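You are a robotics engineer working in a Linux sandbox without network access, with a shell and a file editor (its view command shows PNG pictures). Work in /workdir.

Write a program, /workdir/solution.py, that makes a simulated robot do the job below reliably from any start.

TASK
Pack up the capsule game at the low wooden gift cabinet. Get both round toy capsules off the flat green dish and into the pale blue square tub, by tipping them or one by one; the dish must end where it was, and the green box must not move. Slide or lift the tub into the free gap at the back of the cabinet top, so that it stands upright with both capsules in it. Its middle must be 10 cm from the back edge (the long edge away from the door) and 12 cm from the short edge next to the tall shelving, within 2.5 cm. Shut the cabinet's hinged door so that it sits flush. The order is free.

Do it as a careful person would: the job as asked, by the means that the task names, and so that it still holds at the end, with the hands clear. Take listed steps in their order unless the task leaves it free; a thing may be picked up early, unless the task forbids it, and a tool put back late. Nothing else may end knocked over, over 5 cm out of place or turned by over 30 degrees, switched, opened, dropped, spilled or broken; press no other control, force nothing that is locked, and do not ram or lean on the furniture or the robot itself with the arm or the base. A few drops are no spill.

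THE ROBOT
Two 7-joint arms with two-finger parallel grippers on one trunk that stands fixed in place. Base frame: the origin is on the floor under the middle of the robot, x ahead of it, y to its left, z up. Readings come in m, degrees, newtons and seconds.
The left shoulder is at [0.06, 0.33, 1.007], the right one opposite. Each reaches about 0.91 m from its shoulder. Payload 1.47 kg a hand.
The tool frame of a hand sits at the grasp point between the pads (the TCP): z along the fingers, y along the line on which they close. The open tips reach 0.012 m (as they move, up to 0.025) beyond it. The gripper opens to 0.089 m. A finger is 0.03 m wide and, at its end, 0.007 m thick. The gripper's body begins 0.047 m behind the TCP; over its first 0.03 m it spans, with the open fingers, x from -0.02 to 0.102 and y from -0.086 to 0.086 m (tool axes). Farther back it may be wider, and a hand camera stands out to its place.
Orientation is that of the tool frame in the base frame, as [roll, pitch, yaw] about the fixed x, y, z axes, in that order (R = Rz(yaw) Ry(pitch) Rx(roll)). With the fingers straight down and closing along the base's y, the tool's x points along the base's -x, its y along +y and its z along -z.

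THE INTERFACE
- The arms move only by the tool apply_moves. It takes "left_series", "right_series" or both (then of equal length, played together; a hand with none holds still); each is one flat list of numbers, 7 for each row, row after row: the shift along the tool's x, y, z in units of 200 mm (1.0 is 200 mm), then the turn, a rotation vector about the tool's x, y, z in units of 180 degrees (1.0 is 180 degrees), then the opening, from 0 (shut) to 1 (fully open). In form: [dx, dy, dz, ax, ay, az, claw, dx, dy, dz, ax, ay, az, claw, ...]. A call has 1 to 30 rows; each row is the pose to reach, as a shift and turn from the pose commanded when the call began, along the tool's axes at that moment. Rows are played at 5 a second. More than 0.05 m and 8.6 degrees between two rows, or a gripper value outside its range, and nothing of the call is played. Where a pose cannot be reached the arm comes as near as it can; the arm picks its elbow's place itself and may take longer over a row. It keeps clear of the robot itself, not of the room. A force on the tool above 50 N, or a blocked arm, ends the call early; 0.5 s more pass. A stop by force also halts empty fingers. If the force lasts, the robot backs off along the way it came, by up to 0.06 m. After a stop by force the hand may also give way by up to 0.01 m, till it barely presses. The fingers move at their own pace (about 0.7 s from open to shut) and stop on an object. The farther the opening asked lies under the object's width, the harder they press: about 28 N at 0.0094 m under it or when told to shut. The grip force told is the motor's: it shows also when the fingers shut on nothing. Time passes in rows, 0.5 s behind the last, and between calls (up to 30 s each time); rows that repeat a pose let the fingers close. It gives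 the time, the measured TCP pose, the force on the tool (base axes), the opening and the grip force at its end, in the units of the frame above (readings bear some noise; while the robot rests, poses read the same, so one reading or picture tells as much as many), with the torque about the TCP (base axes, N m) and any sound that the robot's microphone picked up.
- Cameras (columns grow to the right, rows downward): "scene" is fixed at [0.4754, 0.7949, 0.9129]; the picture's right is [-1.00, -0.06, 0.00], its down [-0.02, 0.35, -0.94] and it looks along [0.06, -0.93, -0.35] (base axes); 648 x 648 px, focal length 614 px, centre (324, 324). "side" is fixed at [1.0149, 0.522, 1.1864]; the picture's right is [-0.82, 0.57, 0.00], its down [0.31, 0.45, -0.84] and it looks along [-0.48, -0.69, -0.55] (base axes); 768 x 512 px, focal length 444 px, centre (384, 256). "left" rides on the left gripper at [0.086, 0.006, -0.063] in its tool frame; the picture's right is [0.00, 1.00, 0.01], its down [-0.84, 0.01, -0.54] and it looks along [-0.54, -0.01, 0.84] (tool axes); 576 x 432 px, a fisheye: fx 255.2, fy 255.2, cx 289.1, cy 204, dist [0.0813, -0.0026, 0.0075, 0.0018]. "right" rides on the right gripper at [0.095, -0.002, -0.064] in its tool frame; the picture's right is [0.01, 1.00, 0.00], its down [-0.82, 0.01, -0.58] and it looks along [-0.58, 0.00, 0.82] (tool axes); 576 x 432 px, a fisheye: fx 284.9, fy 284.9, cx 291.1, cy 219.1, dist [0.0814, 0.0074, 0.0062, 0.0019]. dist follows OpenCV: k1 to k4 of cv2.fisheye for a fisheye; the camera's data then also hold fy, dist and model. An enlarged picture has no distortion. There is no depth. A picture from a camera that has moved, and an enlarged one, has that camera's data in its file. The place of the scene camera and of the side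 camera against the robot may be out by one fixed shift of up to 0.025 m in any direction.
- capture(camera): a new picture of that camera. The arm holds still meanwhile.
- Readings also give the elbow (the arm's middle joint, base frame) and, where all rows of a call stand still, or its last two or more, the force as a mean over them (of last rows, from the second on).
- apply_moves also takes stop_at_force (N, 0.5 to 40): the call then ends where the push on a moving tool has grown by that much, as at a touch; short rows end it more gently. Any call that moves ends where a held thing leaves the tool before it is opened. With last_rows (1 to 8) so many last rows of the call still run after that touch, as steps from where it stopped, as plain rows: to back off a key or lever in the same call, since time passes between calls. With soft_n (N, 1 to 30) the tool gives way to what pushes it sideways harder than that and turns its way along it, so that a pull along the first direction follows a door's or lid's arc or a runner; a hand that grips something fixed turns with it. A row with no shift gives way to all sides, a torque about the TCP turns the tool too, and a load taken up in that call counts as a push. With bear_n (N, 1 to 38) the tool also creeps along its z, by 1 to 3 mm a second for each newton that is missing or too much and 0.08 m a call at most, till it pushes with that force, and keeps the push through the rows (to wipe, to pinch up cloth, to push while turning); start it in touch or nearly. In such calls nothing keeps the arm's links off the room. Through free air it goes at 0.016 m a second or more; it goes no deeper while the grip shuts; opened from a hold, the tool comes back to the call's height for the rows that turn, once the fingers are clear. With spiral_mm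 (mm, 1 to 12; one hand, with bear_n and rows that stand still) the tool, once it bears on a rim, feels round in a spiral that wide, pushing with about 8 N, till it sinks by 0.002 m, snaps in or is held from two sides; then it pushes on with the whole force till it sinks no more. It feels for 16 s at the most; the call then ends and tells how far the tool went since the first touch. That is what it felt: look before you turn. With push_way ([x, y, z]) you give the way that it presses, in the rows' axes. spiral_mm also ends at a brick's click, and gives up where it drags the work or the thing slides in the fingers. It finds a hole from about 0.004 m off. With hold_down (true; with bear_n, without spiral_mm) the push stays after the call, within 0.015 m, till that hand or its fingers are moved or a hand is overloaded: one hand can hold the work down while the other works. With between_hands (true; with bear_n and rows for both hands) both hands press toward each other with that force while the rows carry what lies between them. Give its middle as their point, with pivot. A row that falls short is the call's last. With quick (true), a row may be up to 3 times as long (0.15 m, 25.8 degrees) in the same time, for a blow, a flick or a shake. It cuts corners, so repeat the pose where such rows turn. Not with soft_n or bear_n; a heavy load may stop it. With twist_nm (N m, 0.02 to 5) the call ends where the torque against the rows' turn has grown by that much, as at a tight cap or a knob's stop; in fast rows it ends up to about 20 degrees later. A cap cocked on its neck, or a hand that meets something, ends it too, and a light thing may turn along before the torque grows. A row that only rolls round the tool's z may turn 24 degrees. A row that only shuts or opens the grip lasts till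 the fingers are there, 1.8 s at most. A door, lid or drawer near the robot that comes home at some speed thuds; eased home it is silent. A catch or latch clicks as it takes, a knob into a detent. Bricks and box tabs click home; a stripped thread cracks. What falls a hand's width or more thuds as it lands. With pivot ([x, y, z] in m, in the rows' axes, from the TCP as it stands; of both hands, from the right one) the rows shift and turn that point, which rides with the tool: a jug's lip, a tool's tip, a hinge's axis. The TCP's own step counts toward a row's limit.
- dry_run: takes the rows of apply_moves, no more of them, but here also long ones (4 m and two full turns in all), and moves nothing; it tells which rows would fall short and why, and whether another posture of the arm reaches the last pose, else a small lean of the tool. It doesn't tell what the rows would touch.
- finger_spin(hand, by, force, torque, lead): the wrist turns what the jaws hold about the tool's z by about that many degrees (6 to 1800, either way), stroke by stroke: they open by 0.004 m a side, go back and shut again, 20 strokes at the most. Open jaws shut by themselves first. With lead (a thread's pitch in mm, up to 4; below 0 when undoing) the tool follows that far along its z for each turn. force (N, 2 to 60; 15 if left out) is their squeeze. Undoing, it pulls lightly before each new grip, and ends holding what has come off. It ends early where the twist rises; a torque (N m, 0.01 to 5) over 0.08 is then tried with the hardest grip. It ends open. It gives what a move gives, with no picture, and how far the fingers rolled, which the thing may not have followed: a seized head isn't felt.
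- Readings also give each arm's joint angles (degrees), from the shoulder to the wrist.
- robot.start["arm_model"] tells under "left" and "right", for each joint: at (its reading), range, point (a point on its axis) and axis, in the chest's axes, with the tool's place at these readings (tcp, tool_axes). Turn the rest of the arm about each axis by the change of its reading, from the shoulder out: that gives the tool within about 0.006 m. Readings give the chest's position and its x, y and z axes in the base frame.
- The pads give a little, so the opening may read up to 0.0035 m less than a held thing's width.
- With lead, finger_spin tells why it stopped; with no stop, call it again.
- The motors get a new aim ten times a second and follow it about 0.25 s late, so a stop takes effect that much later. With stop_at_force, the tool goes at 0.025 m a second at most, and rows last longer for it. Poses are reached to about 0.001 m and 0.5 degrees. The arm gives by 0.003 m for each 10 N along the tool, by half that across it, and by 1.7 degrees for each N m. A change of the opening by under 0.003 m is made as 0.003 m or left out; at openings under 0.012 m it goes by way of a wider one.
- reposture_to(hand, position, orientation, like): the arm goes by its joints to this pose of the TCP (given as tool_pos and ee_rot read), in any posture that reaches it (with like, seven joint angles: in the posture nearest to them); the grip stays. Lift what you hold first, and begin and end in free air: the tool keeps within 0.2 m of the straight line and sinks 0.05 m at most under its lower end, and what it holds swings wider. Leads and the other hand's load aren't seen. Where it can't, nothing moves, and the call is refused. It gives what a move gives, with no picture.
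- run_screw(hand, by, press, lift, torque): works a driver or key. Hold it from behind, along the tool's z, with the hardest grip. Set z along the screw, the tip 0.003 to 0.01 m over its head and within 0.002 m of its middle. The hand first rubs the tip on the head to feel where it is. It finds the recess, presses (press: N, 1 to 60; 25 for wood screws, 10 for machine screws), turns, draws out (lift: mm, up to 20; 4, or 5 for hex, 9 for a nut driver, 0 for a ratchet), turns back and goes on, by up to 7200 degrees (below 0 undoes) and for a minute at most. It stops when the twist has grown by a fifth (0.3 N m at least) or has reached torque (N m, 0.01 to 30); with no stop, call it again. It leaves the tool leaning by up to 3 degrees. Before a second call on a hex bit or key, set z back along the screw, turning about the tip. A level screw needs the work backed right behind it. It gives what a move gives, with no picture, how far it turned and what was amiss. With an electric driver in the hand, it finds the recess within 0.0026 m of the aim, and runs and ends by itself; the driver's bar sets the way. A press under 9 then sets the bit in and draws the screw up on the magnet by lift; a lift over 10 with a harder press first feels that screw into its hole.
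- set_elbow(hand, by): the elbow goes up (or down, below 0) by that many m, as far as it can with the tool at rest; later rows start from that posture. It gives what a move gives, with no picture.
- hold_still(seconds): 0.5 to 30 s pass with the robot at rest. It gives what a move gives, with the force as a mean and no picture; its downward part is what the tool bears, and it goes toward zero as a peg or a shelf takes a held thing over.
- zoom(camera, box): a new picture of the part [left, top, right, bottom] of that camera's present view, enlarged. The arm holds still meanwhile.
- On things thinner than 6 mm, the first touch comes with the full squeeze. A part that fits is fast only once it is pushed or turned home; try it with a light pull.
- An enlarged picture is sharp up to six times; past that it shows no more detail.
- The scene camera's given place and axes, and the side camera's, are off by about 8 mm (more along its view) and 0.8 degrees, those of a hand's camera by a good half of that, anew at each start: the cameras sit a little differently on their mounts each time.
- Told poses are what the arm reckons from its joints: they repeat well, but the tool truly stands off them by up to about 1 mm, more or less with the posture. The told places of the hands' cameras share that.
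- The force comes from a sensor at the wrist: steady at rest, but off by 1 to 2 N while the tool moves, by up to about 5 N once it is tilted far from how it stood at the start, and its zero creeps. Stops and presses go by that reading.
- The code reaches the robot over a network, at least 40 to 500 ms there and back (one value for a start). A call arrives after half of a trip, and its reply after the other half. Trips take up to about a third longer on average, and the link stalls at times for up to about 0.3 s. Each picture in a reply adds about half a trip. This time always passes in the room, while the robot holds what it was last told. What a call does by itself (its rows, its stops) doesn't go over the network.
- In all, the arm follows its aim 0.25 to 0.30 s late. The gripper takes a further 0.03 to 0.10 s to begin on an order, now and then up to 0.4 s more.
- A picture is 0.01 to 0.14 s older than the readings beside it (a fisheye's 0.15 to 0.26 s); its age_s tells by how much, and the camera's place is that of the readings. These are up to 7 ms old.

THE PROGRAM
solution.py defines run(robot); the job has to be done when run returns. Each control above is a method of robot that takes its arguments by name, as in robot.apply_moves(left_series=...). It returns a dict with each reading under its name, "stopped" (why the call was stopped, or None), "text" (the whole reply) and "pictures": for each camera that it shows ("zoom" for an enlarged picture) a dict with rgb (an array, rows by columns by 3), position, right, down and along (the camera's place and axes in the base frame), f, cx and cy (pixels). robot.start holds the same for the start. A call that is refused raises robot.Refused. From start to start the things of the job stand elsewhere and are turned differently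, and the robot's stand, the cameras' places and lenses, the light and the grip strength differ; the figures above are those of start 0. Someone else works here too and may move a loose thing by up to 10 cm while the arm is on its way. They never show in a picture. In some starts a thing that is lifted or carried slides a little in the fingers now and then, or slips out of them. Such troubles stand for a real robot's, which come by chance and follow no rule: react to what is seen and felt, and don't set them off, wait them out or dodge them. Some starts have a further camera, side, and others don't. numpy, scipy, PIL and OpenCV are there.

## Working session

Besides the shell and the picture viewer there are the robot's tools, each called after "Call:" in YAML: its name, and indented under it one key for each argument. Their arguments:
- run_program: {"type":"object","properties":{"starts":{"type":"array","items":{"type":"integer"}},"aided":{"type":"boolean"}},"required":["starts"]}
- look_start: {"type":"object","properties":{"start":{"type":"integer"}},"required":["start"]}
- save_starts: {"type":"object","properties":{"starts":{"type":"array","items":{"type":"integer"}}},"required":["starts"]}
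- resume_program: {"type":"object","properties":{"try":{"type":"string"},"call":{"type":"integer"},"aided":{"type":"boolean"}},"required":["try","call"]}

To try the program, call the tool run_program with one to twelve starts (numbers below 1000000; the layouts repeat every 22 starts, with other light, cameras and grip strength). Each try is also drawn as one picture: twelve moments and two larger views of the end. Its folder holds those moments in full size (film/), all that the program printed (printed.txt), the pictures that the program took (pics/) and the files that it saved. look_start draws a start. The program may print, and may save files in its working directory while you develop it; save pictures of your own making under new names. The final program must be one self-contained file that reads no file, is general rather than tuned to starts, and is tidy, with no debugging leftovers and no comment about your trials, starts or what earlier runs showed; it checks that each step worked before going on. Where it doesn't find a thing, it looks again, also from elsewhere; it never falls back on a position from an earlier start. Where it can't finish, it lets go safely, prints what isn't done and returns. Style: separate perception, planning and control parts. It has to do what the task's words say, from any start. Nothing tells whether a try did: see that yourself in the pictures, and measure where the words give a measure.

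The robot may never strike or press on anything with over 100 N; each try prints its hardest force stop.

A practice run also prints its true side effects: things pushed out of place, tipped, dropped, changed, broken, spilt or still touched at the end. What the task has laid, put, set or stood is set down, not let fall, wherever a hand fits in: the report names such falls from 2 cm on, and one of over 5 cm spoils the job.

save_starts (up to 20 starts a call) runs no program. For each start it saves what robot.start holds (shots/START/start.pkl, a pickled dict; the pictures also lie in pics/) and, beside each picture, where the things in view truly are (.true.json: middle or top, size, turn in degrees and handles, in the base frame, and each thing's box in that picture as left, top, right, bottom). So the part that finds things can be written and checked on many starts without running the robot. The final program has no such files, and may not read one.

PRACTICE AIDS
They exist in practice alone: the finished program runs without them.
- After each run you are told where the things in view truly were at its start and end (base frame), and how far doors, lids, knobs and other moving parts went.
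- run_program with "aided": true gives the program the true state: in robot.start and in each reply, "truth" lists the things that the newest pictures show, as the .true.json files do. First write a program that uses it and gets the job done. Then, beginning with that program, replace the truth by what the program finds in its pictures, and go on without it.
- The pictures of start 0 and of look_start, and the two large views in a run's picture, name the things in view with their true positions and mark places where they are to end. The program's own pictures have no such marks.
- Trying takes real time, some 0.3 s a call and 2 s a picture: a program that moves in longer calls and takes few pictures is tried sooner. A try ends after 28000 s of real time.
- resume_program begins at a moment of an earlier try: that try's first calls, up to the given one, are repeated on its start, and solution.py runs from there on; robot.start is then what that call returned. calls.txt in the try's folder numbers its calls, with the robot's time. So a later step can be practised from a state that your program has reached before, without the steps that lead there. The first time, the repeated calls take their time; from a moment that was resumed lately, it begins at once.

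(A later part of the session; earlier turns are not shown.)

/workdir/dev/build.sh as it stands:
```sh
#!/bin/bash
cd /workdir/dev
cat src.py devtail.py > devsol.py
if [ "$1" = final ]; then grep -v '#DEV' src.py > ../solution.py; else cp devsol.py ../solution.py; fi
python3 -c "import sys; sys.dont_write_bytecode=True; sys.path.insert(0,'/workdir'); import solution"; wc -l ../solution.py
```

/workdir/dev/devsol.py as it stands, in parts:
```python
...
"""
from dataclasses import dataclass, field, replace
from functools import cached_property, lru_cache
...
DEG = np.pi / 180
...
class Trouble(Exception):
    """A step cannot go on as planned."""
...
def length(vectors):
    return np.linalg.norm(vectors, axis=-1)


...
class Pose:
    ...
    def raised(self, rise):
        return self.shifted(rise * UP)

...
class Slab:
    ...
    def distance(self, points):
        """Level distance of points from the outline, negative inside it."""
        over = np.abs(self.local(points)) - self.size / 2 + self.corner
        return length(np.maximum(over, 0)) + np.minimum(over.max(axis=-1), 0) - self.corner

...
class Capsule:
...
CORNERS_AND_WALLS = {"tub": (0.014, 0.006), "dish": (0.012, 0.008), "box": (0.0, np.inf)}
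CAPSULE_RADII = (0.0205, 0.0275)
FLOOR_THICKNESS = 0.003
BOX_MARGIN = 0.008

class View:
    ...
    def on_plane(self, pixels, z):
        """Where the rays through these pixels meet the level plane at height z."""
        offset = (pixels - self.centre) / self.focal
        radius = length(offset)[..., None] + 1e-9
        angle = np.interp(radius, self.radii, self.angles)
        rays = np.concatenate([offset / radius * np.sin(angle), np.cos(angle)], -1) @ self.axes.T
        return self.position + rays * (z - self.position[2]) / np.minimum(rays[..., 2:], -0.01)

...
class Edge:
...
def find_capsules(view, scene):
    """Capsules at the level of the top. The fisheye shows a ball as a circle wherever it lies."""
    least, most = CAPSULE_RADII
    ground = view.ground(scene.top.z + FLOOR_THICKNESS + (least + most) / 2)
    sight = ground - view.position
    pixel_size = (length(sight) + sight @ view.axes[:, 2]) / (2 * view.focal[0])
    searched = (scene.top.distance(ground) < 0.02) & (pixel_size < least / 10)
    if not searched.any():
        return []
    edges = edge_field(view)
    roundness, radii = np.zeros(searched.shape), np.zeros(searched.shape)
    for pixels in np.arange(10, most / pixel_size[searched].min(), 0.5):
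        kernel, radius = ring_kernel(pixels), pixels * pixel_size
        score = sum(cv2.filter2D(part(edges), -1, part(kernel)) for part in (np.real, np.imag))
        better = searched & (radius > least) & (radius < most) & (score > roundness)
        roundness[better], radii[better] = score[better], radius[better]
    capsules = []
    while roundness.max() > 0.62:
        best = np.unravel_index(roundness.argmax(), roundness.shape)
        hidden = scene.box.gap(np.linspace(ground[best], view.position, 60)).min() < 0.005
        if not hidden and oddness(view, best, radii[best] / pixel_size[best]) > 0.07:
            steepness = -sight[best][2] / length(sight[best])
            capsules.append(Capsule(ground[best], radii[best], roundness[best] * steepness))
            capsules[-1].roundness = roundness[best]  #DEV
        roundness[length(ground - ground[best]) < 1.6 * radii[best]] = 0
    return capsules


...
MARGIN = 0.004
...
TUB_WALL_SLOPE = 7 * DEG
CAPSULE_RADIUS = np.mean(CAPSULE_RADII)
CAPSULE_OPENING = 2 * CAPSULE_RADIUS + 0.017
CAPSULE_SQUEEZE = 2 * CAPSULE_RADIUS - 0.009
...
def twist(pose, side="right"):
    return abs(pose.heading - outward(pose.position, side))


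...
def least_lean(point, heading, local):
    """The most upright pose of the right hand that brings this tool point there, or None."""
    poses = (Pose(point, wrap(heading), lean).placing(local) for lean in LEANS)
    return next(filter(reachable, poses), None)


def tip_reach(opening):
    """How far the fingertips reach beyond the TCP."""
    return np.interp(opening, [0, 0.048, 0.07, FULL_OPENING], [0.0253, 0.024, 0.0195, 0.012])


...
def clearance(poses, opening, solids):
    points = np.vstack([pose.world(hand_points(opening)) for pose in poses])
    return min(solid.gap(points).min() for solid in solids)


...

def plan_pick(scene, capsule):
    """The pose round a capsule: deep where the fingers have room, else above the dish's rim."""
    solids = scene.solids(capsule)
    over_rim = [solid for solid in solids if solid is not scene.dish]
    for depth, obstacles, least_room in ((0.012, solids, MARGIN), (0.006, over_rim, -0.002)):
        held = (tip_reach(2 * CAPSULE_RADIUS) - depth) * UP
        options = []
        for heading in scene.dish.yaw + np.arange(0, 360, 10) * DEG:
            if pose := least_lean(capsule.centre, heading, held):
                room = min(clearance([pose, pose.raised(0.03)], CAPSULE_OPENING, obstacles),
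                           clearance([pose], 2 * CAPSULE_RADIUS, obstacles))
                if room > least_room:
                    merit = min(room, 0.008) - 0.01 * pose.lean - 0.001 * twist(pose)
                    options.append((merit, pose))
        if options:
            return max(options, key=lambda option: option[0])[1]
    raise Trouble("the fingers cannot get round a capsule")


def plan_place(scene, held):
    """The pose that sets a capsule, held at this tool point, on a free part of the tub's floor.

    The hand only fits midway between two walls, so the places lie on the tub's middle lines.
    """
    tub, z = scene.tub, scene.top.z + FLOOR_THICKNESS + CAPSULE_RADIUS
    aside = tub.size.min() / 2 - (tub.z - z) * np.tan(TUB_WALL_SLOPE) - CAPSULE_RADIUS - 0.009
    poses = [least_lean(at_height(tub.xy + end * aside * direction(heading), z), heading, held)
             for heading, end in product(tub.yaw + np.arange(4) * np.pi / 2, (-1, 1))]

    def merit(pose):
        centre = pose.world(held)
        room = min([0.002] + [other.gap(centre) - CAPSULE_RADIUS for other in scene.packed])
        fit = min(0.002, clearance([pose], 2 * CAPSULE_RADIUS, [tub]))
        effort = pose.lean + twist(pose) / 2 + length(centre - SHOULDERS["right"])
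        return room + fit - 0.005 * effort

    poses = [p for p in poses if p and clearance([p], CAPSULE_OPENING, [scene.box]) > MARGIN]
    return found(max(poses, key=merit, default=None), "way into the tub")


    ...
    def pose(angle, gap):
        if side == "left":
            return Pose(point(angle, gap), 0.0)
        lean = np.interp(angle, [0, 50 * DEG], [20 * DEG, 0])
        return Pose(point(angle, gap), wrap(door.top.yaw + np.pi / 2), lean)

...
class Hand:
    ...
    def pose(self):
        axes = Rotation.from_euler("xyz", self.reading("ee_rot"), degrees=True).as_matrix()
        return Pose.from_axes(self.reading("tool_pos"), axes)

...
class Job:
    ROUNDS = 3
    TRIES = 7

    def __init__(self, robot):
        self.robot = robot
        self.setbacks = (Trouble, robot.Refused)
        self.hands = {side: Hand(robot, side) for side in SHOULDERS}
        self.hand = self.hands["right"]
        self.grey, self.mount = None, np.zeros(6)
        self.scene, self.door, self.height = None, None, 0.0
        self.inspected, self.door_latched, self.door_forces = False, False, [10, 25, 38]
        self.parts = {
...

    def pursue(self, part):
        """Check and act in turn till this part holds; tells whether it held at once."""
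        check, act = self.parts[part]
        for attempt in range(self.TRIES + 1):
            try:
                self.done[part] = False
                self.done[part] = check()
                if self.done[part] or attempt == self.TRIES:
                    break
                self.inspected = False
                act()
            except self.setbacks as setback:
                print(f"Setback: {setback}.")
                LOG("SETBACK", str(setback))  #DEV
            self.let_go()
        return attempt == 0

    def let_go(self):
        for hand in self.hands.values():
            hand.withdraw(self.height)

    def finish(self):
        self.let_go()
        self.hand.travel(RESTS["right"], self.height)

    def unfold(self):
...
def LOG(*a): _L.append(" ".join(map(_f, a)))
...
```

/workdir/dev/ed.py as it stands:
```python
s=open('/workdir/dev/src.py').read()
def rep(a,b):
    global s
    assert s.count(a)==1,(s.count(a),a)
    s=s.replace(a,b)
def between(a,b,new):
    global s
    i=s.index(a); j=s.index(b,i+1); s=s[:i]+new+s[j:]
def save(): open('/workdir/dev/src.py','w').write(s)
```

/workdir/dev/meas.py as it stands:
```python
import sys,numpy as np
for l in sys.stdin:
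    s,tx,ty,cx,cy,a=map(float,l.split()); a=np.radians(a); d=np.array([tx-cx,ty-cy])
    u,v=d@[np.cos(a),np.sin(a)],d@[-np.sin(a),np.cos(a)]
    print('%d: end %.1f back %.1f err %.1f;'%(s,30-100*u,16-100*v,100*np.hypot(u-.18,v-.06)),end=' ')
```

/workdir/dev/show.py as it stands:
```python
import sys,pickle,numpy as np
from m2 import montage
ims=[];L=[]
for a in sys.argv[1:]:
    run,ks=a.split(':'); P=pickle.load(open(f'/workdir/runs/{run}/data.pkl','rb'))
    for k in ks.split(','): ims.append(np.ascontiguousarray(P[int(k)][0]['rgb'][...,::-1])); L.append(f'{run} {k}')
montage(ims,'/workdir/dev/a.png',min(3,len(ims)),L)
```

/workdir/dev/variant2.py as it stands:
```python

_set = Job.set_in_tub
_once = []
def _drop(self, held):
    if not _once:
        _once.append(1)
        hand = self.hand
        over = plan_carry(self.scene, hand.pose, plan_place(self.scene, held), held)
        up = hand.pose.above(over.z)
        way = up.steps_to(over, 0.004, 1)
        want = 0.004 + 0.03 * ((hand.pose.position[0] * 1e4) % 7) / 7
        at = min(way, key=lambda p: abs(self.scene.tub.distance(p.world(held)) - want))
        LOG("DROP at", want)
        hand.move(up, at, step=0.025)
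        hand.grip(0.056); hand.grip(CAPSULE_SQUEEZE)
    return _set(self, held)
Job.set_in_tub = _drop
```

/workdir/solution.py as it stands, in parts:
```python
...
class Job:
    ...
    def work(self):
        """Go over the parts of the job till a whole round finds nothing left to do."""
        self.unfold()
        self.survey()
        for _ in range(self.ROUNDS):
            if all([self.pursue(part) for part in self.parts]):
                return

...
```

```bash
cd /workdir/dev && sed -n '/PIC 20/,/PIC 23/p' ../runs/010_start1/log.txt | sed 's/ q \[[^]]*\]//' | cut -c1-220 | grep -v -E "^goal|SEE (tub|dish)" | head -12; for s in 0 2; do echo == $s; grep -E "^door|^PIC|stop_at_force': (10|25|38)|heard" ../runs/010_start$s/log.txt | tail -22 | sed 's/ q \[[^]]*\]//; s/stopped in row/STOP/; s/(right hand).*asked//' | cut -c1-190; done
```

```text
PIC 20 92.5 cpu 11
SEE cap [ 0.731 -0.616  0.643] 0.0246 0.95 ERR [-0.7  0.2 -2.2]
  157.7 r 1 [ 0.696 -0.565  0.721] [-44.  -0.   0.] miss [ 0.  -0.1  0. ] F [-0.2  0.1 -0.2] w 0.0648 0.1  
  158.6 r 1 [ 0.695 -0.564  0.706] [-44.  -0.   0.] miss [-0.5 -0.1  0. ] F [0.1 0.  0. ] w 0.0648 0.0  
  161.6 r 12 [ 0.696 -0.565  0.66 ] [-44.   0.  -0.] miss [ 0.3 -0.6 -0.6] F [-0.1  0.  -0.2] w 0.0648 0.1 {'stop_at_force': 4} 
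  163.4 r 1 [ 0.696 -0.565  0.66 ] [-44.   0.  -0.] miss [0.  0.1 0.1] F [-0.4  0.3 -0.1] w 0.0477 20.9  
  165.7 r 11 [ 0.725 -0.608  0.748] [-45.  21.  -0.] miss [-0.1  0.2  0.9] F [-0.1  0.2 -0.2] w 0.0365 0.1  stopped in row 10 (right hand): the held thing left the tool; the commanded pose is now the measured one
SETBACK the right arm was stopped: stopped in row 10 (right hand): the held thing left the tool; the commanded pose is now the measured one
  166.8 r 1 [ 0.725 -0.608  0.748] [-45.  21.  -0.] miss [-0.1 -0.1  0. ] F [-0.2  0.  -0.4] w 0.0464 0.1  
  168.1 r 3 [ 0.717 -0.601  0.775] [-45.  21.  -0.] miss [-0.8 -0.1 -0.5] F [ 0.1 -0.3 -0.2] w 0.0464 0.1  
  169.3 r 2 [ 0.718 -0.6    0.818] [-45.  21.  -0.] miss [0.9 0.5 0.3] F [-0.2  0.1 -0.6] w 0.0464 0.0  
  171.8 r 7 [ 0.695 -0.581  0.805] [-44.  32.   0.] miss [-0.3 -0.4  0.2] F [-0.1  0.3 -0.4] w 0.0888 0.0  
== 0
PIC 20 93.9 cpu 10
PIC 21 93.9 cpu 11
PIC 22 93.9 cpu 13
PIC 23 93.9 cpu 13
PIC 24 93.9 cpu 13
PIC 25 93.9 cpu 14
door 94.0 184.8
PIC 26 70.2 cpu 14
door 70.4 154.2
  232.4 r 26 [ 0.407 -0.611  0.606] [-51.  19.  -0.] miss [-11.5  19.1  -0.1] F [-0.8  0.7  0.1] w 0.0 21.7 {'stop_at_force': 10} STOP 23 ; the commanded pose now lies on th heard: click
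PIC 27 -0.0 cpu 14
door 0.2 332.7
PIC 28 -0.0 cpu 14
PIC 29 -0.0 cpu 14
PIC 30 -0.0 cpu 15
PIC 31 -0.0 cpu 15
PIC 32 -0.0 cpu 16
PIC 33 -0.0 cpu 16
PIC 34 -0.0 cpu 17
door 0.2 375.0
PIC 35 -0.0 cpu 17
door 0.2 374.75
== 2
PIC 23 100.0 cpu 12
PIC 24 100.0 cpu 13
PIC 25 100.0 cpu 15
PIC 26 100.0 cpu 15
PIC 27 100.0 cpu 15
PIC 28 100.0 cpu 16
door 100.0 171.9
PIC 29 36.2 cpu 16
door 36.8 220.75
  260.6 r 26 [ 0.519 -0.337  0.608] [-47.  19.  -0.] miss [-14.5  17.9  -0.7] F [-1.1  1.1  0. ] w 0.0 19.1 {'stop_at_force': 10} STOP 23 ; the commanded pose now lies on th heard: click
PIC 30 -0.0 cpu 16
door 0.2 329.55
PIC 31 -0.0 cpu 16
PIC 32 -0.0 cpu 16
PIC 33 -0.0 cpu 18
PIC 34 -0.0 cpu 18
PIC 35 -0.0 cpu 18
PIC 36 -0.0 cpu 18
PIC 37 -0.0 cpu 19
door -0.0 374.05
PIC 38 -0.0 cpu 19
door -0.0 373.75
```

```bash
cd /workdir/dev && cat > c1.py <<'EOF'
import glob,re,sys
out=[]
for d in sorted(glob.glob('/workdir/runs/'+sys.argv[1]+'*')):
    L=open(d+'/log.txt').read().split('\n'); z=[float(l.split(']')[2].split()[0]) for l in L if l.startswith('SEE top')][-1]
    for a,b in zip(L,L[1:]):
        if re.search(r'w 0\.06[3-6]',a) and 'stop_at' in a and re.search(r' w 0\.04',b):
            p=[float(x) for x in re.findall(r'\[([^]]*)\]',b)[0].split()]; an=[float(x) for x in re.findall(r'\[([^]]*)\]',b)[1].split()]
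            out.append('%s:%.0f/%.0f/%.0f'%(d.split('start')[1],(p[2]-z)*1e3,an[1],float(re.search(r' w (\S+)',b)[1])*1e3))
print(*out)
EOF
python3 c1.py '00[5679]'
```

```text
0:39/-0/48 0:45/0/46 15:45/0/47 15:45/-0/47 2:39/0/48 2:45/-0/48 100:39/0/48 100:38/-0/48 101:40/0/48 101:44/0/47 102:40/0/48 102:45/-0/48 103:45/-0/47 103:44/0/47 104:45/-0/48 104:38/0/48 105:39/-0/48 105:38/-0/48 106:38/0/48 106:39/0/48 107:40/-0/48 107:46/0/48 108:40/0/48 108:46/0/46 109:39/0/48 109:40/0/48 110:39/0/48 110:46/0/46 111:39/-0/48 111:44/-0/48 200:39/-0/48 200:39/0/48 201:45/0/46 201:45/-0/48 202:38/-0/48 202:45/0/48 203:39/-0/48 203:45/-0/48 205:39/-0/48 205:45/0/44 206:38/0/48 206:39/0/47 207:38/-0/48 207:45/-0/44 208:40/0/48 208:45/0/46 209:39/-0/48 209:39/-0/48 213:45/-0/47 213:44/0/47 214:44/-0/48 214:38/0/48 300:39/0/48 300:44/-0/48 301:45/0/47 301:45/-0/48 302:45/0/48 302:39/-0/48 303:39/0/48 303:39/-0/48 304:39/0/48 304:38/-0/48 305:40/-0/48 305:45/-0/48 306:39/-0/48 306:45/-0/46 307:40/0/48 307:40/0/48 308:38/-0/48 308:44/0/46 309:40/-0/48 309:45/0/48 315:39/-0/48 315:45/-0/44 316:38/-0/48 316:45/-0/48
```

```bash
cd /workdir/dev && cat > e23.py <<'EOF'
from ed import *
between('''            steepness = -sight''','''            capsules[-1].roundness''','''            contained = min(thing.distance(ground[best]) for thing in (scene.dish, scene.tub)) < 0
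            centre = view.on_plane(np.flip(best), z if contained else z - FLOOR_THICKNESS)
            steepness = -sight[best][2] / length(sight[best])
            capsules.append(Capsule(centre, radii[best], roundness[best] * steepness))
''')
rep('''    ground = view.ground(scene.top.z + FLOOR_THICKNESS + (least + most) / 2)
''','''    z = scene.top.z + FLOOR_THICKNESS + CAPSULE_RADIUS
    ground = view.ground(z)
''')
rep("CAPSULE_RADIUS = np.mean(CAPSULE_RADII)\n","")
rep("CAPSULE_RADII = (0.0205, 0.0275)\n","CAPSULE_RADII = (0.0205, 0.0275)\nCAPSULE_RADIUS = np.mean(CAPSULE_RADII)\n")
between('def plan_pick(','def plan_place(','''def plan_pick(scene, capsule):
    """The pose round a capsule: deep where the fingers have room, else above the dish's rim."""
    solids = scene.solids(capsule)
    over_rim = [solid for solid in solids if solid is not scene.dish]
    headings = scene.dish.yaw + np.arange(0, 360, 10) * DEG
    for depth, obstacles, least_room in ((0.012, solids, MARGIN), (0.006, over_rim, -0.002)):
        options = []
        for heading, aside in product(headings, (0.0, -0.003, 0.003)):
            held = np.array([aside, 0, tip_reach(2 * CAPSULE_RADIUS) - depth])
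            if pose := least_lean(capsule.centre, heading, held):
                room = min(clearance([pose, pose.raised(0.03)], CAPSULE_OPENING, obstacles),
                           clearance([pose], 2 * CAPSULE_RADIUS, obstacles))
                effort = 0.01 * pose.lean + 0.001 * twist(pose) + 1.5 * abs(aside)
                if room > least_room:
                    options.append((min(room, 0.008) - effort, pose))
        if options:
            return max(options, key=lambda option: option[0])[1]
    raise Trouble("the fingers cannot get round a capsule")


''')
between('    def pursue(','    def let_go(','''    def pursue(self, part):
        """Check and act in turn till this part holds or the same setback keeps coming.

        Tells whether the part held at once.
        """
        check, act = self.parts[part]
        met = Counter()
        for attempt in range(self.TRIES + 1):
            try:
                self.done[part] = False
                self.done[part] = check()
                if self.done[part] or attempt == self.TRIES:
                    break
                self.inspected = False
                act()
            except self.setbacks as setback:
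                print(f"Setback: {setback}.")
                met[str(setback)] += 1
                LOG("SETBACK", str(setback))  #DEV
            self.let_go()
            if self.SAME_SETBACKS in met.values():
                break
        return attempt == 0

''')
rep("    TRIES = 7\n","    TRIES = 7\n    SAME_SETBACKS = 3\n")
rep("from dataclasses import","from collections import Counter\nfrom dataclasses import")
save()
EOF
python3 e23.py && ./build.sh && grep -v '#DEV' src.py | awk 'length>100{print NR": "length": "$0}'; cat devsol.py variant2.py > ../solution.py; python3 show.py 010_start1:18,19,20 010_start1:21 009_start315:11,15
```

```text
1307 ../solution.py
```

View /workdir/dev/a.png

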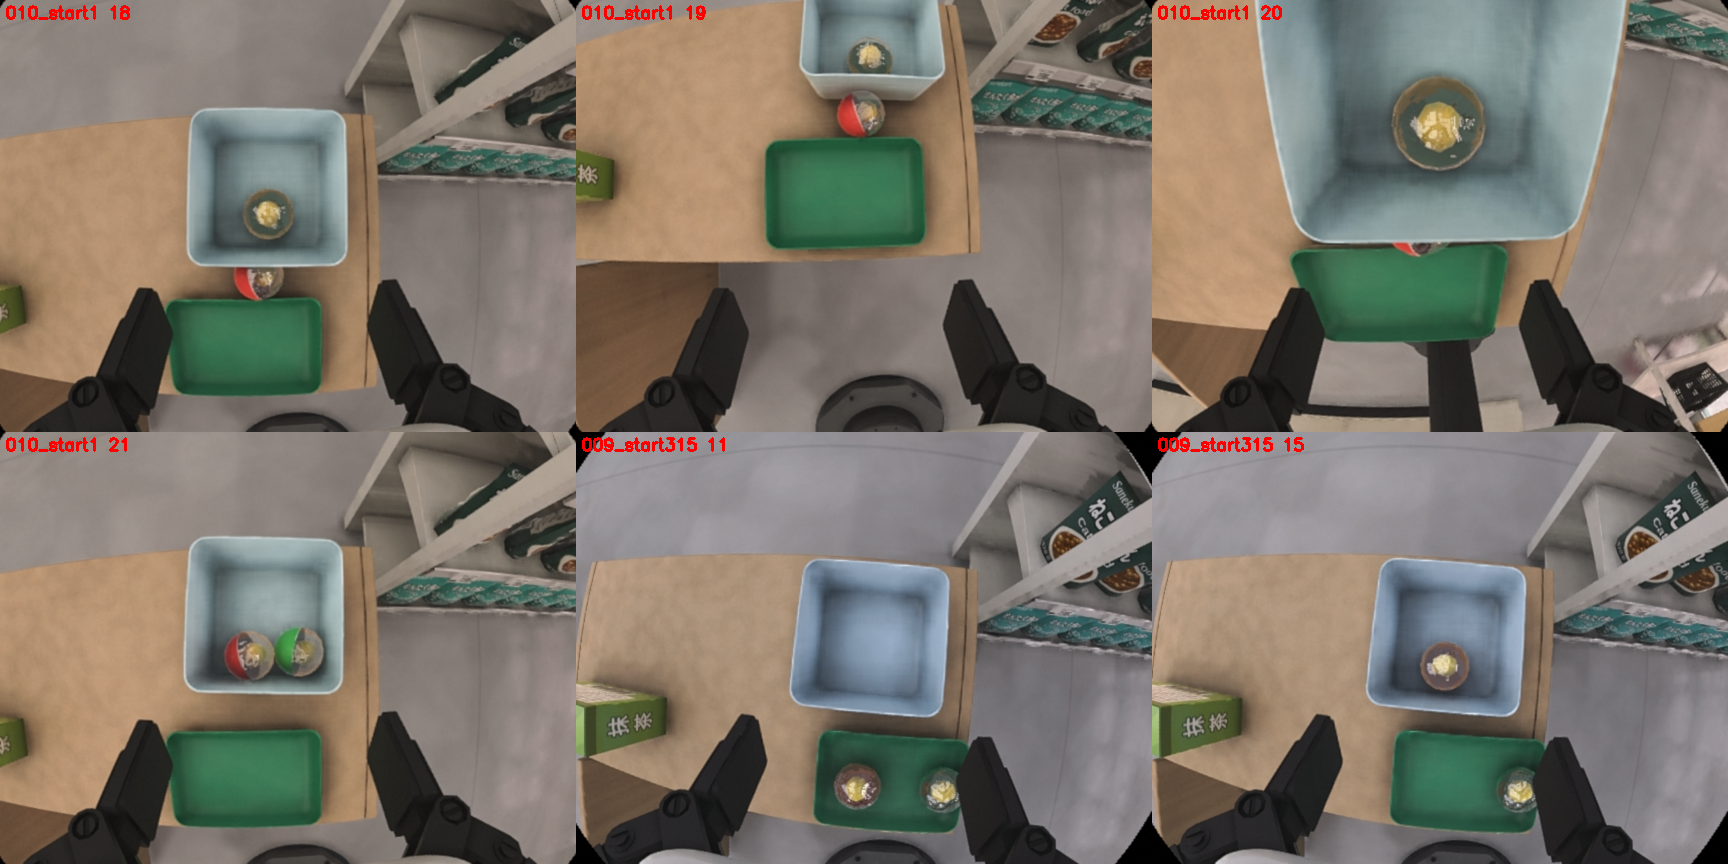

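Call:
run_program:
  starts: [1,2,4,5,7,8]
  aided: true

```text
start 1: the program ran to its end; ended at 257 s after 117 calls; force stops 0; side effects: none; picture: runs/011_start1/film.png
truly, at the start (base frame, m): toy capsule middle [0.642, -0.541, 0.645], turned 160.0 degrees; ice tub middle [0.806, -0.392, 0.652], turned 133.0 degrees; toy capsule middle [0.677, -0.473, 0.645], turned 136.0 degrees; gift cabinet top top [0.821, -0.454, 0.618], turned -134.0 degrees; gift cabinet door middle [0.688, 0.099, 0.313], turned to 92.5 degrees (shut 0.0, open 105.0); takings dish middle [0.653, -0.499, 0.627], turned -134.0 degrees
truly, at the end (base frame, m): toy capsule middle [0.725, -0.609, 0.644], turned 146.0 degrees; ice tub middle [0.742, -0.626, 0.652], turned 135.0 degrees; toy capsule middle [0.764, -0.653, 0.643], turned 128.0 degrees; gift cabinet top top [0.821, -0.454, 0.618], turned -134.0 degrees; gift cabinet door middle [0.698, -0.337, 0.313], turned to -0.0 degrees (shut 0.0, open 105.0); takings dish middle [0.652, -0.499, 0.627], turned -134.0 degrees
truly, parts that move: gift cabinet door turns from 0 (shut) to 105 (open) degrees: 92.5 at the start, -0 to 92.5 on the way, -0 at the end
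Setback: the capsule slipped out.
Done.

start 2: the program ran to its end; ended at 265 s after 118 calls; force stops 0; side effects: none; picture: runs/011_start2/film.png
truly, at the start (base frame, m): toy capsule middle [0.603, -0.409, 0.651], turned 133.0 degrees; ice tub middle [0.793, -0.285, 0.659], turned -58.0 degrees; toy capsule middle [0.654, -0.361, 0.651], turned 133.0 degrees; gift cabinet top top [0.793, -0.354, 0.624], turned -137.0 degrees; gift cabinet door middle [0.717, 0.229, 0.319], turned to 100.0 degrees (shut 0.0, open 105.0); bath salts pouch middle [0.568, -0.93, 0.874], turned -149.0 degrees; tissues box middle [0.528, -0.967, 1.084], turned -136.0 degrees; tissues box middle [0.528, -0.967, 1.144], turned -136.0 degrees; bath salts pouch middle [0.471, -1.061, 0.874], turned -120.0 degrees; bath salts pouch middle [0.324, -1.115, 0.874], turned -137.0 degrees
truly, at the end (base frame, m): toy capsule middle [0.686, -0.506, 0.65], turned 65.0 degrees; ice tub middle [0.704, -0.525, 0.659], turned -47.0 degrees; toy capsule middle [0.724, -0.545, 0.651], turned 41.0 degrees; gift cabinet top top [0.793, -0.354, 0.624], turned -137.0 degrees; gift cabinet door middle [0.675, -0.231, 0.319], turned to -0.0 degrees (shut 0.0, open 105.0); takings dish middle [0.628, -0.385, 0.634], turned -137.0 degrees
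truly, parts that move: gift cabinet door turns from 0 (shut) to 105 (open) degrees: 100 at the start, -0 to 100 on the way, -0 at the end
Setback: the capsule slipped out.
Done.

start 4: the program ran to its end; ended at 339 s after 134 calls; force stops 0; side effects: none; picture: runs/011_start4/film.png
truly, at the start (base frame, m): toy capsule middle [0.574, -0.51, 0.652], turned 139.0 degrees; ice tub middle [0.722, -0.355, 0.659], turned 63.0 degrees; toy capsule middle [0.636, -0.449, 0.652], turned -147.0 degrees; gift cabinet top top [0.803, -0.387, 0.624], turned -131.0 degrees; gift cabinet door middle [0.674, 0.187, 0.32], turned to 100.0 degrees (shut 0.0, open 105.0); takings dish middle [0.597, -0.484, 0.634], turned -131.0 degrees
truly, at the end (base frame, m): toy capsule middle [0.714, -0.544, 0.65], turned -44.0 degrees; ice tub middle [0.73, -0.561, 0.659], turned 48.0 degrees; toy capsule middle [0.751, -0.585, 0.652], turned -165.0 degrees; gift cabinet top top [0.803, -0.387, 0.624], turned -131.0 degrees; gift cabinet door middle [0.675, -0.275, 0.32], turned to -0.0 degrees (shut 0.0, open 105.0); takings dish middle [0.597, -0.483, 0.634], turned -132.0 degrees
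truly, parts that move: gift cabinet door turns from 0 (shut) to 105 (open) degrees: 100 at the start, -0 to 100 on the way, -0 at the end
Setback: the capsule slipped out.
Done.

start 5: the program ran to its end; ended at 251 s after 117 calls; force stops 0; side effects: none; picture: runs/011_start5/film.png
truly, at the start (base frame, m): toy capsule middle [0.613, -0.404, 0.649], turned 140.0 degrees; ice tub middle [0.743, -0.236, 0.657], turned -111.0 degrees; toy capsule middle [0.651, -0.341, 0.649], turned -5.0 degrees; gift cabinet top top [0.846, -0.265, 0.622], turned -130.0 degrees; gift cabinet door middle [0.677, 0.281, 0.317], turned to 93.5 degrees (shut 0.0, open 105.0); takings dish middle [0.636, -0.377, 0.632], turned -130.0 degrees
truly, at the end (base frame, m): toy capsule middle [0.76, -0.426, 0.647], turned -175.0 degrees; ice tub middle [0.779, -0.441, 0.657], turned -129.0 degrees; toy capsule middle [0.794, -0.458, 0.648], turned -73.0 degrees; gift cabinet top top [0.846, -0.265, 0.622], turned -130.0 degrees; gift cabinet door middle [0.715, -0.157, 0.317], turned to -0.0 degrees (shut 0.0, open 105.0); takings dish middle [0.634, -0.376, 0.632], turned -129.0 degrees
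truly, parts that move: gift cabinet door turns from 0 (shut) to 105 (open) degrees: 93.5 at the start, -0 to 93.5 on the way, -0 at the end
Setback: the capsule slipped out.
Done.

start 7: the program ran to its end; ended at 278 s after 126 calls; force stops 0; side effects: none; picture: runs/011_start7/film.png
truly, at the start (base frame, m): toy capsule middle [0.558, -0.502, 0.64], turned 54.0 degrees; ice tub middle [0.709, -0.343, 0.648], turned 49.0 degrees; toy capsule middle [0.619, -0.438, 0.64], turned 135.0 degrees; gift cabinet top top [0.809, -0.375, 0.613], turned -135.0 degrees; gift cabinet door middle [0.684, 0.179, 0.308], turned to 92.1 degrees (shut 0.0, open 105.0); takings dish middle [0.594, -0.463, 0.623], turned -135.0 degrees
truly, at the end (base frame, m): toy capsule middle [0.745, -0.565, 0.638], turned 21.0 degrees; ice tub middle [0.724, -0.543, 0.648], turned 45.0 degrees; toy capsule middle [0.707, -0.527, 0.638], turned 161.0 degrees; gift cabinet top top [0.809, -0.375, 0.613], turned -135.0 degrees; gift cabinet door middle [0.687, -0.256, 0.308], turned to -0.0 degrees (shut 0.0, open 105.0); takings dish middle [0.596, -0.462, 0.623], turned -135.0 degrees
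truly, parts that move: gift cabinet door turns from 0 (shut) to 105 (open) degrees: 92.1 at the start, -0 to 92.1 on the way, -0 at the end
Setback: the capsule has moved.
Setback: the capsule slipped out.
Done.

start 8: the program ran to its end; ended at 351 s after 143 calls; force stops 0; side effects: none; picture: runs/011_start8/film.png
truly, at the start (base frame, m): toy capsule middle [0.575, -0.446, 0.656], turned -21.0 degrees; ice tub middle [0.728, -0.281, 0.664], turned 136.0 degrees; toy capsule middle [0.607, -0.379, 0.656], turned 136.0 degrees; gift cabinet top top [0.802, -0.305, 0.629], turned -134.0 degrees; gift cabinet door middle [0.684, 0.263, 0.324], turned to 97.0 degrees (shut 0.0, open 105.0); takings dish middle [0.583, -0.404, 0.639], turned -134.0 degrees; matcha wafers box middle [0.864, -0.154, 0.689], turned -133.0 degrees
truly, at the end (base frame, m): toy capsule middle [0.707, -0.45, 0.654], turned -96.0 degrees; ice tub middle [0.719, -0.478, 0.664], turned 137.0 degrees; toy capsule middle [0.738, -0.503, 0.654], turned -60.0 degrees; gift cabinet top top [0.802, -0.305, 0.629], turned -134.0 degrees; gift cabinet door middle [0.678, -0.189, 0.324], turned to -0.0 degrees (shut 0.0, open 105.0); takings dish middle [0.582, -0.404, 0.639], turned -134.0 degrees
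truly, parts that move: gift cabinet door turns from 0 (shut) to 105 (open) degrees: 97 at the start, -0 to 97 on the way, -0 at the end
Setback: the capsule slipped out.
Done.
```

```bash
cd /workdir/dev && ./build.sh >/dev/null; for s in 4 8; do echo == $s; sed -n '/DROP/,$p' ../runs/011_start$s/log.txt | grep -E "^PIC|SEE cap|SETB|^goal|^short|^door" | awk '/^PIC/{printf "P%s ", $2; next} /SEE cap/{split($0,a,"]"); split(a[2],b," "); printf "[%s] ", b[2]; next} /^goal/{printf "off %s\n",$NF; next} {printf "%s; ", $0}'; echo; done
```

```text
== 4
SETBACK the capsule slipped out; P14 P15 P16 [0.89] [0.85] [0.83] off 0.0922
P17 [0.9] [0.66] P18 short 0.0001; P19 P20 [0.94] [0.89] [0.92] [0.91] off 0.0925
P21 [0.95] [0.64] P22 short -0.0004; P23 P24 [0.92] [0.91] [0.91] [0.85] off 0.0924
P25 door 100.2 159.4; P26 door 44.4 155.7; P27 door 0.2 319.45; P28 P29 [0.93] [0.91] [0.92] [0.85] off 0.0927
P30 P31 P32 P33 [0.93] [0.92] [0.79] [0.79] off 0.001
P34 door 0.2 345.05; P35 door 0.2 350.05; 
== 8
SETBACK the capsule slipped out; P14 P15 [0.85] [0.67] [0.88] [0.78] off 0.0083
P16 [0.9] [0.69] P17 short -0.0004; P18 P19 [0.94] [0.63] [0.79] off 0.0082
P20 [0.94] P21 short 0.0421; short 0.0408; short 0.0306; P22 P23 short 0.0011; P24 P25 [0.94] [0.92] [0.91] off 0.0132
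P26 door 97.2 177.4; P27 door 33.0 177.25; P28 door 0.2 310.85; P29 P30 [0.93] [0.92] [0.91] off 0.0128
P31 P32 P33 P34 [0.93] [0.93] [0.93] off 0.0012
P35 door 0.2 359.4; P36 door 0.2 361.05; 
```

```bash
cd /workdir/dev && python3 - <<'EOF'
from ed import *
rep('''        for _ in range(self.ROUNDS):
            if all([self.pursue(part) for part in self.parts]):''','''        tub, capsules, door = self.parts
        for _ in range(self.ROUNDS):
            if all([self.pursue(part) for part in (tub, capsules, tub, door)]):''')
save()
EOF
./build.sh final; cd ..; grep -n -i -E "LOG[A-Z(]|DEV|truth|open\(|pickle|start [0-9]" solution.py | grep -v "np.log\|logs"; python3 - <<'EOF'
import ast,re,collections
s=open('solution.py').read(); t=ast.parse(s); w=collections.Counter(re.findall(r'\w+',s))
names={n.name for n in ast.walk(t) if isinstance(n,(ast.FunctionDef,ast.ClassDef))}|{n.id for n in ast.walk(t) if isinstance(n,ast.Name) and isinstance(n.ctx,ast.Store)}|{a.asname or a.name for n in ast.walk(t) if isinstance(n,(ast.Import,ast.ImportFrom)) for a in n.names}
print([n for n in names if w[n]<2])
EOF
```

```text
1249 ../solution.py
223:# A colour is log(red / green) + i log(blue / green), taken against the grey of the floor.
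292:        return cv2.morphologyEx(np.uint8(fits), cv2.MORPH_OPEN, np.ones((3, 3))) > 0
[]
```

Call:
run_program:
  starts: [4400,5501,6602,7703,8804,9905,11007,12108,13209,14310,15411,16512]

```text
start 4400: the program ran to its end; ended at 239 s after 110 calls; force stops 0; side effects: none; picture: runs/012_start4400/film.png
truly, at the start (base frame, m): toy capsule middle [0.397, -0.741, 0.65], turned -112.0 degrees; ice tub middle [0.57, -0.63, 0.657], turned -50.0 degrees; toy capsule middle [0.462, -0.708, 0.65], turned 128.0 degrees; gift cabinet top top [0.68, -0.651, 0.622], turned -142.0 degrees; gift cabinet door middle [0.627, -0.081, 0.318], turned to 93.9 degrees (shut 0.0, open 105.0); takings dish middle [0.435, -0.73, 0.632], turned -142.0 degrees
truly, at the end (base frame, m): toy capsule middle [0.585, -0.843, 0.65], turned -116.0 degrees; ice tub middle [0.57, -0.817, 0.657], turned -52.0 degrees; toy capsule middle [0.553, -0.801, 0.65], turned 38.0 degrees; gift cabinet top top [0.68, -0.651, 0.622], turned -142.0 degrees; gift cabinet door middle [0.573, -0.518, 0.318], turned to -0.0 degrees (shut 0.0, open 105.0); matcha wafers box middle [0.747, -0.521, 0.682], turned -141.0 degrees
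truly, parts that move: gift cabinet door turns from 0 (shut) to 105 (open) degrees: 93.9 at the start, -0 to 93.9 on the way, -0 at the end
Setback: the tub has moved.
Done.

start 5501: the program ran to its end; ended at 249 s after 101 calls; force stops 0; side effects: none; picture: runs/012_start5501/film.png
truly, at the start (base frame, m): toy capsule middle [0.642, -0.541, 0.645], turned 160.0 degrees; ice tub middle [0.806, -0.392, 0.652], turned 133.0 degrees; toy capsule middle [0.677, -0.473, 0.645], turned 136.0 degrees; gift cabinet top top [0.821, -0.454, 0.618], turned -134.0 degrees; gift cabinet door middle [0.688, 0.099, 0.313], turned to 92.5 degrees (shut 0.0, open 105.0)
truly, at the end (base frame, m): toy capsule middle [0.763, -0.636, 0.645], turned 152.0 degrees; ice tub middle [0.742, -0.624, 0.652], turned 136.0 degrees; toy capsule middle [0.728, -0.607, 0.645], turned 34.0 degrees; gift cabinet top top [0.821, -0.454, 0.618], turned -134.0 degrees; gift cabinet door middle [0.698, -0.337, 0.313], turned to -0.0 degrees (shut 0.0, open 105.0); takings dish middle [0.653, -0.499, 0.627], turned -134.0 degrees
truly, parts that move: gift cabinet door turns from 0 (shut) to 105 (open) degrees: 92.5 at the start, -0 to 92.5 on the way, -0 at the end
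Done.

start 6602: the program ran to its end; ended at 237 s after 99 calls; force stops 0; side effects: none; picture: runs/012_start6602/film.png
truly, at the start (base frame, m): toy capsule middle [0.603, -0.409, 0.651], turned 133.0 degrees; ice tub middle [0.793, -0.285, 0.659], turned -58.0 degrees; toy capsule middle [0.654, -0.361, 0.651], turned 133.0 degrees; gift cabinet top top [0.793, -0.353, 0.624], turned -137.0 degrees; gift cabinet door middle [0.717, 0.23, 0.319], turned to 100.0 degrees (shut 0.0, open 105.0); takings dish middle [0.628, -0.385, 0.634], turned -137.0 degrees
truly, at the end (base frame, m): toy capsule middle [0.69, -0.501, 0.651], turned 43.0 degrees; ice tub middle [0.705, -0.518, 0.659], turned -47.0 degrees; toy capsule middle [0.725, -0.535, 0.651], turned 45.0 degrees; gift cabinet top top [0.793, -0.353, 0.624], turned -137.0 degrees; gift cabinet door middle [0.675, -0.23, 0.319], turned to -0.0 degrees (shut 0.0, open 105.0); takings dish middle [0.628, -0.385, 0.634], turned -137.0 degrees
truly, parts that move: gift cabinet door turns from 0 (shut) to 105 (open) degrees: 100 at the start, -0 to 100 on the way, -0 at the end
Done.

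start 7703: the program ran to its end; ended at 229 s after 100 calls; force stops 0; side effects: none; picture: runs/012_start7703/film.png
truly, at the start (base frame, m): toy capsule middle [0.582, -0.45, 0.643], turned -131.0 degrees; ice tub middle [0.737, -0.284, 0.651], turned 139.0 degrees; toy capsule middle [0.627, -0.391, 0.643], turned 134.0 degrees; gift cabinet top top [0.822, -0.293, 0.616], turned -131.0 degrees; gift cabinet door middle [0.672, 0.262, 0.311], turned to 95.0 degrees (shut 0.0, open 105.0); takings dish middle [0.596, -0.414, 0.626], turned -131.0 degrees
truly, at the end (base frame, m): toy capsule middle [0.732, -0.45, 0.643], turned -160.0 degrees; ice tub middle [0.75, -0.467, 0.651], turned 138.0 degrees; toy capsule middle [0.772, -0.487, 0.643], turned 94.0 degrees; gift cabinet top top [0.822, -0.293, 0.616], turned -131.0 degrees; gift cabinet door middle [0.693, -0.182, 0.311], turned to -0.0 degrees (shut 0.0, open 105.0); takings dish middle [0.596, -0.414, 0.626], turned -131.0 degrees
truly, parts that move: gift cabinet door turns from 0 (shut) to 105 (open) degrees: 95 at the start, -0 to 95 on the way, -0 at the end
Done.

start 8804: the program ran to its end; ended at 300 s after 110 calls; force stops 0; side effects: none; picture: runs/012_start8804/film.png
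truly, at the start (base frame, m): toy capsule middle [0.574, -0.51, 0.652], turned 139.0 degrees; ice tub middle [0.722, -0.355, 0.659], turned 63.0 degrees; toy capsule middle [0.636, -0.449, 0.652], turned -147.0 degrees; gift cabinet top top [0.803, -0.387, 0.624], turned -131.0 degrees; gift cabinet door middle [0.674, 0.187, 0.32], turned to 100.0 degrees (shut 0.0, open 105.0); takings dish middle [0.597, -0.484, 0.634], turned -131.0 degrees
truly, at the end (base frame, m): toy capsule middle [0.712, -0.545, 0.652], turned 49.0 degrees; ice tub middle [0.731, -0.56, 0.659], turned 48.0 degrees; toy capsule middle [0.751, -0.582, 0.65], turned 159.0 degrees; gift cabinet top top [0.803, -0.387, 0.624], turned -131.0 degrees; gift cabinet door middle [0.675, -0.275, 0.32], turned to -0.0 degrees (shut 0.0, open 105.0); takings dish middle [0.598, -0.484, 0.634], turned -131.0 degrees
truly, parts that move: gift cabinet door turns from 0 (shut) to 105 (open) degrees: 100 at the start, -0 to 100 on the way, -0 at the end
Setback: the capsule has moved.
Done.

start 9905: the program ran to its end; ended at 254 s after 99 calls; force stops 0; side effects: none; picture: runs/012_start9905/film.png
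truly, at the start (base frame, m): toy capsule middle [0.613, -0.404, 0.649], turned 140.0 degrees; ice tub middle [0.743, -0.236, 0.657], turned -111.0 degrees; toy capsule middle [0.651, -0.341, 0.649], turned -5.0 degrees; gift cabinet top top [0.846, -0.265, 0.622], turned -130.0 degrees; gift cabinet door middle [0.677, 0.281, 0.317], turned to 93.5 degrees (shut 0.0, open 105.0); takings dish middle [0.636, -0.377, 0.632], turned -130.0 degrees
truly, at the end (base frame, m): toy capsule middle [0.76, -0.426, 0.649], turned 51.0 degrees; ice tub middle [0.778, -0.441, 0.657], turned -130.0 degrees; toy capsule middle [0.802, -0.462, 0.649], turned -50.0 degrees; gift cabinet top top [0.846, -0.265, 0.622], turned -130.0 degrees; gift cabinet door middle [0.715, -0.157, 0.317], turned to -0.0 degrees (shut 0.0, open 105.0); takings dish middle [0.636, -0.377, 0.632], turned -130.0 degrees
truly, parts that move: gift cabinet door turns from 0 (shut) to 105 (open) degrees: 93.5 at the start, -0 to 93.5 on the way, -0 at the end
Done.

start 11007: the program ran to its end; ended at 244 s after 100 calls; force stops 0; side effects: none; picture: runs/012_start11007/film.png
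truly, at the start (base frame, m): toy capsule middle [0.558, -0.502, 0.64], turned 54.0 degrees; ice tub middle [0.709, -0.343, 0.648], turned 49.0 degrees; toy capsule middle [0.619, -0.438, 0.64], turned 135.0 degrees; gift cabinet top top [0.809, -0.375, 0.613], turned -135.0 degrees; gift cabinet door middle [0.684, 0.179, 0.308], turned to 92.1 degrees (shut 0.0, open 105.0); takings dish middle [0.594, -0.463, 0.623], turned -135.0 degrees
truly, at the end (base frame, m): toy capsule middle [0.746, -0.565, 0.64], turned -36.0 degrees; ice tub middle [0.725, -0.543, 0.648], turned 45.0 degrees; toy capsule middle [0.707, -0.526, 0.64], turned 46.0 degrees; gift cabinet top top [0.809, -0.375, 0.613], turned -135.0 degrees; gift cabinet door middle [0.687, -0.256, 0.308], turned to -0.0 degrees (shut 0.0, open 105.0); takings dish middle [0.594, -0.463, 0.623], turned -135.0 degrees
truly, parts that move: gift cabinet door turns from 0 (shut) to 105 (open) degrees: 92.1 at the start, -0 to 92.1 on the way, -0 at the end
Done.

start 12108: the program ran to its end; ended at 259 s after 100 calls; force stops 0; side effects: none; picture: runs/012_start12108/film.png
truly, at the start (base frame, m): toy capsule middle [0.575, -0.445, 0.656], turned -21.0 degrees; ice tub middle [0.728, -0.281, 0.664], turned 136.0 degrees; toy capsule middle [0.607, -0.379, 0.656], turned 136.0 degrees; gift cabinet top top [0.802, -0.305, 0.629], turned -134.0 degrees; gift cabinet door middle [0.684, 0.263, 0.324], turned to 97.0 degrees (shut 0.0, open 105.0); takings dish middle [0.583, -0.404, 0.639], turned -134.0 degrees
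truly, at the end (base frame, m): toy capsule middle [0.741, -0.495, 0.656], turned -53.0 degrees; ice tub middle [0.722, -0.475, 0.664], turned 136.0 degrees; toy capsule middle [0.703, -0.458, 0.656], turned 47.0 degrees; gift cabinet top top [0.802, -0.305, 0.629], turned -134.0 degrees; gift cabinet door middle [0.678, -0.189, 0.324], turned to -0.0 degrees (shut 0.0, open 105.0); takings dish middle [0.583, -0.404, 0.639], turned -134.0 degrees
truly, parts that move: gift cabinet door turns from 0 (shut) to 105 (open) degrees: 97 at the start, -0 to 97 on the way, -0 at the end
Done.

start 13209: the program ran to its end; ended at 251 s after 112 calls; force stops 0; side effects: none; picture: runs/012_start13209/film.png
truly, at the start (base frame, m): toy capsule middle [0.653, -0.472, 0.653], turned 139.0 degrees; ice tub middle [0.823, -0.314, 0.66], turned -122.0 degrees; toy capsule middle [0.701, -0.412, 0.653], turned 102.0 degrees; gift cabinet top top [0.836, -0.398, 0.625], turned -131.0 degrees; gift cabinet door middle [0.66, 0.133, 0.32], turned to 89.2 degrees (shut 0.0, open 105.0); takings dish middle [0.676, -0.446, 0.635], turned -131.0 degrees
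truly, at the end (base frame, m): toy capsule middle [0.75, -0.558, 0.653], turned 50.0 degrees; ice tub middle [0.766, -0.573, 0.66], turned -131.0 degrees; toy capsule middle [0.787, -0.587, 0.653], turned 15.0 degrees; gift cabinet top top [0.836, -0.398, 0.625], turned -131.0 degrees; gift cabinet door middle [0.706, -0.288, 0.32], turned to -0.0 degrees (shut 0.0, open 105.0); takings dish middle [0.676, -0.446, 0.635], turned -131.0 degrees
truly, parts that move: gift cabinet door turns from 0 (shut) to 105 (open) degrees: 89.2 at the start, -0 to 89.2 on the way, -0 at the end
Setback: the tub has moved.
Done.

start 14310: the program ran to its end; ended at 260 s after 101 calls; force stops 0; side effects: none; picture: runs/012_start14310/film.png
truly, at the start (base frame, m): toy capsule middle [0.562, -0.454, 0.641], turned 65.0 degrees; ice tub middle [0.721, -0.282, 0.649], turned 138.0 degrees; toy capsule middle [0.602, -0.383, 0.641], turned 138.0 degrees; gift cabinet top top [0.799, -0.301, 0.614], turned -132.0 degrees; gift cabinet door middle [0.64, 0.236, 0.309], turned to 89.7 degrees (shut 0.0, open 105.0); bath salts pouch middle [0.611, -0.898, 0.864], turned -149.0 degrees; bath salts pouch middle [0.389, -1.096, 0.864], turned -133.0 degrees; matcha wafers box middle [0.853, -0.152, 0.674], turned -132.0 degrees
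truly, at the end (base frame, m): toy capsule middle [0.744, -0.492, 0.641], turned 34.0 degrees; ice tub middle [0.724, -0.473, 0.649], turned 138.0 degrees; toy capsule middle [0.703, -0.459, 0.641], turned 47.0 degrees; gift cabinet top top [0.799, -0.301, 0.614], turned -132.0 degrees; gift cabinet door middle [0.672, -0.187, 0.309], turned to -0.0 degrees (shut 0.0, open 105.0); takings dish middle [0.579, -0.409, 0.624], turned -132.0 degrees
truly, parts that move: gift cabinet door turns from 0 (shut) to 105 (open) degrees: 89.7 at the start, -0 to 89.7 on the way, -0 at the end
Done.

start 15411: the program ran to its end; ended at 263 s after 101 calls; force stops 0; side effects: none; picture: runs/012_start15411/film.png
truly, at the start (base frame, m): toy capsule middle [0.628, -0.335, 0.656], turned 140.0 degrees; ice tub middle [0.757, -0.173, 0.664], turned 129.0 degrees; toy capsule middle [0.673, -0.282, 0.656], turned 140.0 degrees; gift cabinet top top [0.816, -0.253, 0.629], turned -130.0 degrees; gift cabinet door middle [0.675, 0.318, 0.324], turned to 100.0 degrees (shut 0.0, open 105.0); takings dish middle [0.651, -0.309, 0.639], turned -130.0 degrees
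truly, at the end (base frame, m): toy capsule middle [0.769, -0.449, 0.656], turned 48.0 degrees; ice tub middle [0.747, -0.429, 0.664], turned 140.0 degrees; toy capsule middle [0.729, -0.414, 0.656], turned 49.0 degrees; gift cabinet top top [0.816, -0.253, 0.629], turned -130.0 degrees; gift cabinet door middle [0.685, -0.144, 0.324], turned to -0.0 degrees (shut 0.0, open 105.0); takings dish middle [0.651, -0.309, 0.639], turned -130.0 degrees
truly, parts that move: gift cabinet door turns from 0 (shut) to 105 (open) degrees: 100 at the start, -0 to 100 on the way, -0 at the end
Done.

start 16512: the program ran to its end; ended at 295 s after 109 calls; force stops 0; side effects: none; picture: runs/012_start16512/film.png
truly, at the start (base frame, m): toy capsule middle [0.604, -0.427, 0.652], turned 140.0 degrees; ice tub middle [0.763, -0.267, 0.66], turned 140.0 degrees; toy capsule middle [0.649, -0.373, 0.652], turned 140.0 degrees; gift cabinet top top [0.832, -0.295, 0.625], turned -130.0 degrees; gift cabinet door middle [0.652, 0.236, 0.32], turned to 89.8 degrees (shut 0.0, open 105.0)
truly, at the end (base frame, m): toy capsule middle [0.745, -0.457, 0.652], turned 50.0 degrees; ice tub middle [0.764, -0.473, 0.66], turned 140.0 degrees; toy capsule middle [0.787, -0.493, 0.652], turned 111.0 degrees; gift cabinet top top [0.832, -0.295, 0.625], turned -130.0 degrees; gift cabinet door middle [0.701, -0.186, 0.32], turned to -0.0 degrees (shut 0.0, open 105.0); takings dish middle [0.626, -0.4, 0.635], turned -130.0 degrees
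truly, parts that move: gift cabinet door turns from 0 (shut) to 105 (open) degrees: 89.8 at the start, -0 to 89.8 on the way, -0 at the end
Setback: the capsule has moved.
Done.
```

```bash
cd /workdir/dev && python3 meas.py <<'EOF'
4400 .57 -.817 .68 -.651 -142
5501 .742 -.624 .821 -.454 -134
6602 .705 -.518 .793 -.353 -137
7703 .75 -.467 .822 -.293 -131
8804 .731 -.56 .803 -.387 -131
9905 .778 -.441 .846 -.265 -130
11007 .725 -.543 .809 -.375 -135
12108 .722 -.475 .802 -.305 -134
13209 .766 -.573 .836 -.398 -131
14310 .724 -.473 .799 -.301 -132
15411 .747 -.429 .816 -.253 -130
16512 .764 -.473 .832 -.295 -130
EOF
```

```text
4400: end 11.1 back 9.7 err 0.9; 5501: end 12.3 back 9.9 err 0.3; 6602: end 12.3 back 9.9 err 0.3; 7703: end 12.1 back 10.0 err 0.1; 8804: end 12.2 back 10.1 err 0.2; 9905: end 12.1 back 9.9 err 0.2; 11007: end 12.2 back 10.1 err 0.2; 12108: end 12.2 back 9.9 err 0.2; 13209: end 12.2 back 9.8 err 0.3; 14310: end 12.2 back 10.1 err 0.2; 15411: end 12.1 back 10.0 err 0.1; 16512: end 12.0 back 9.8 err 0.2; 
```

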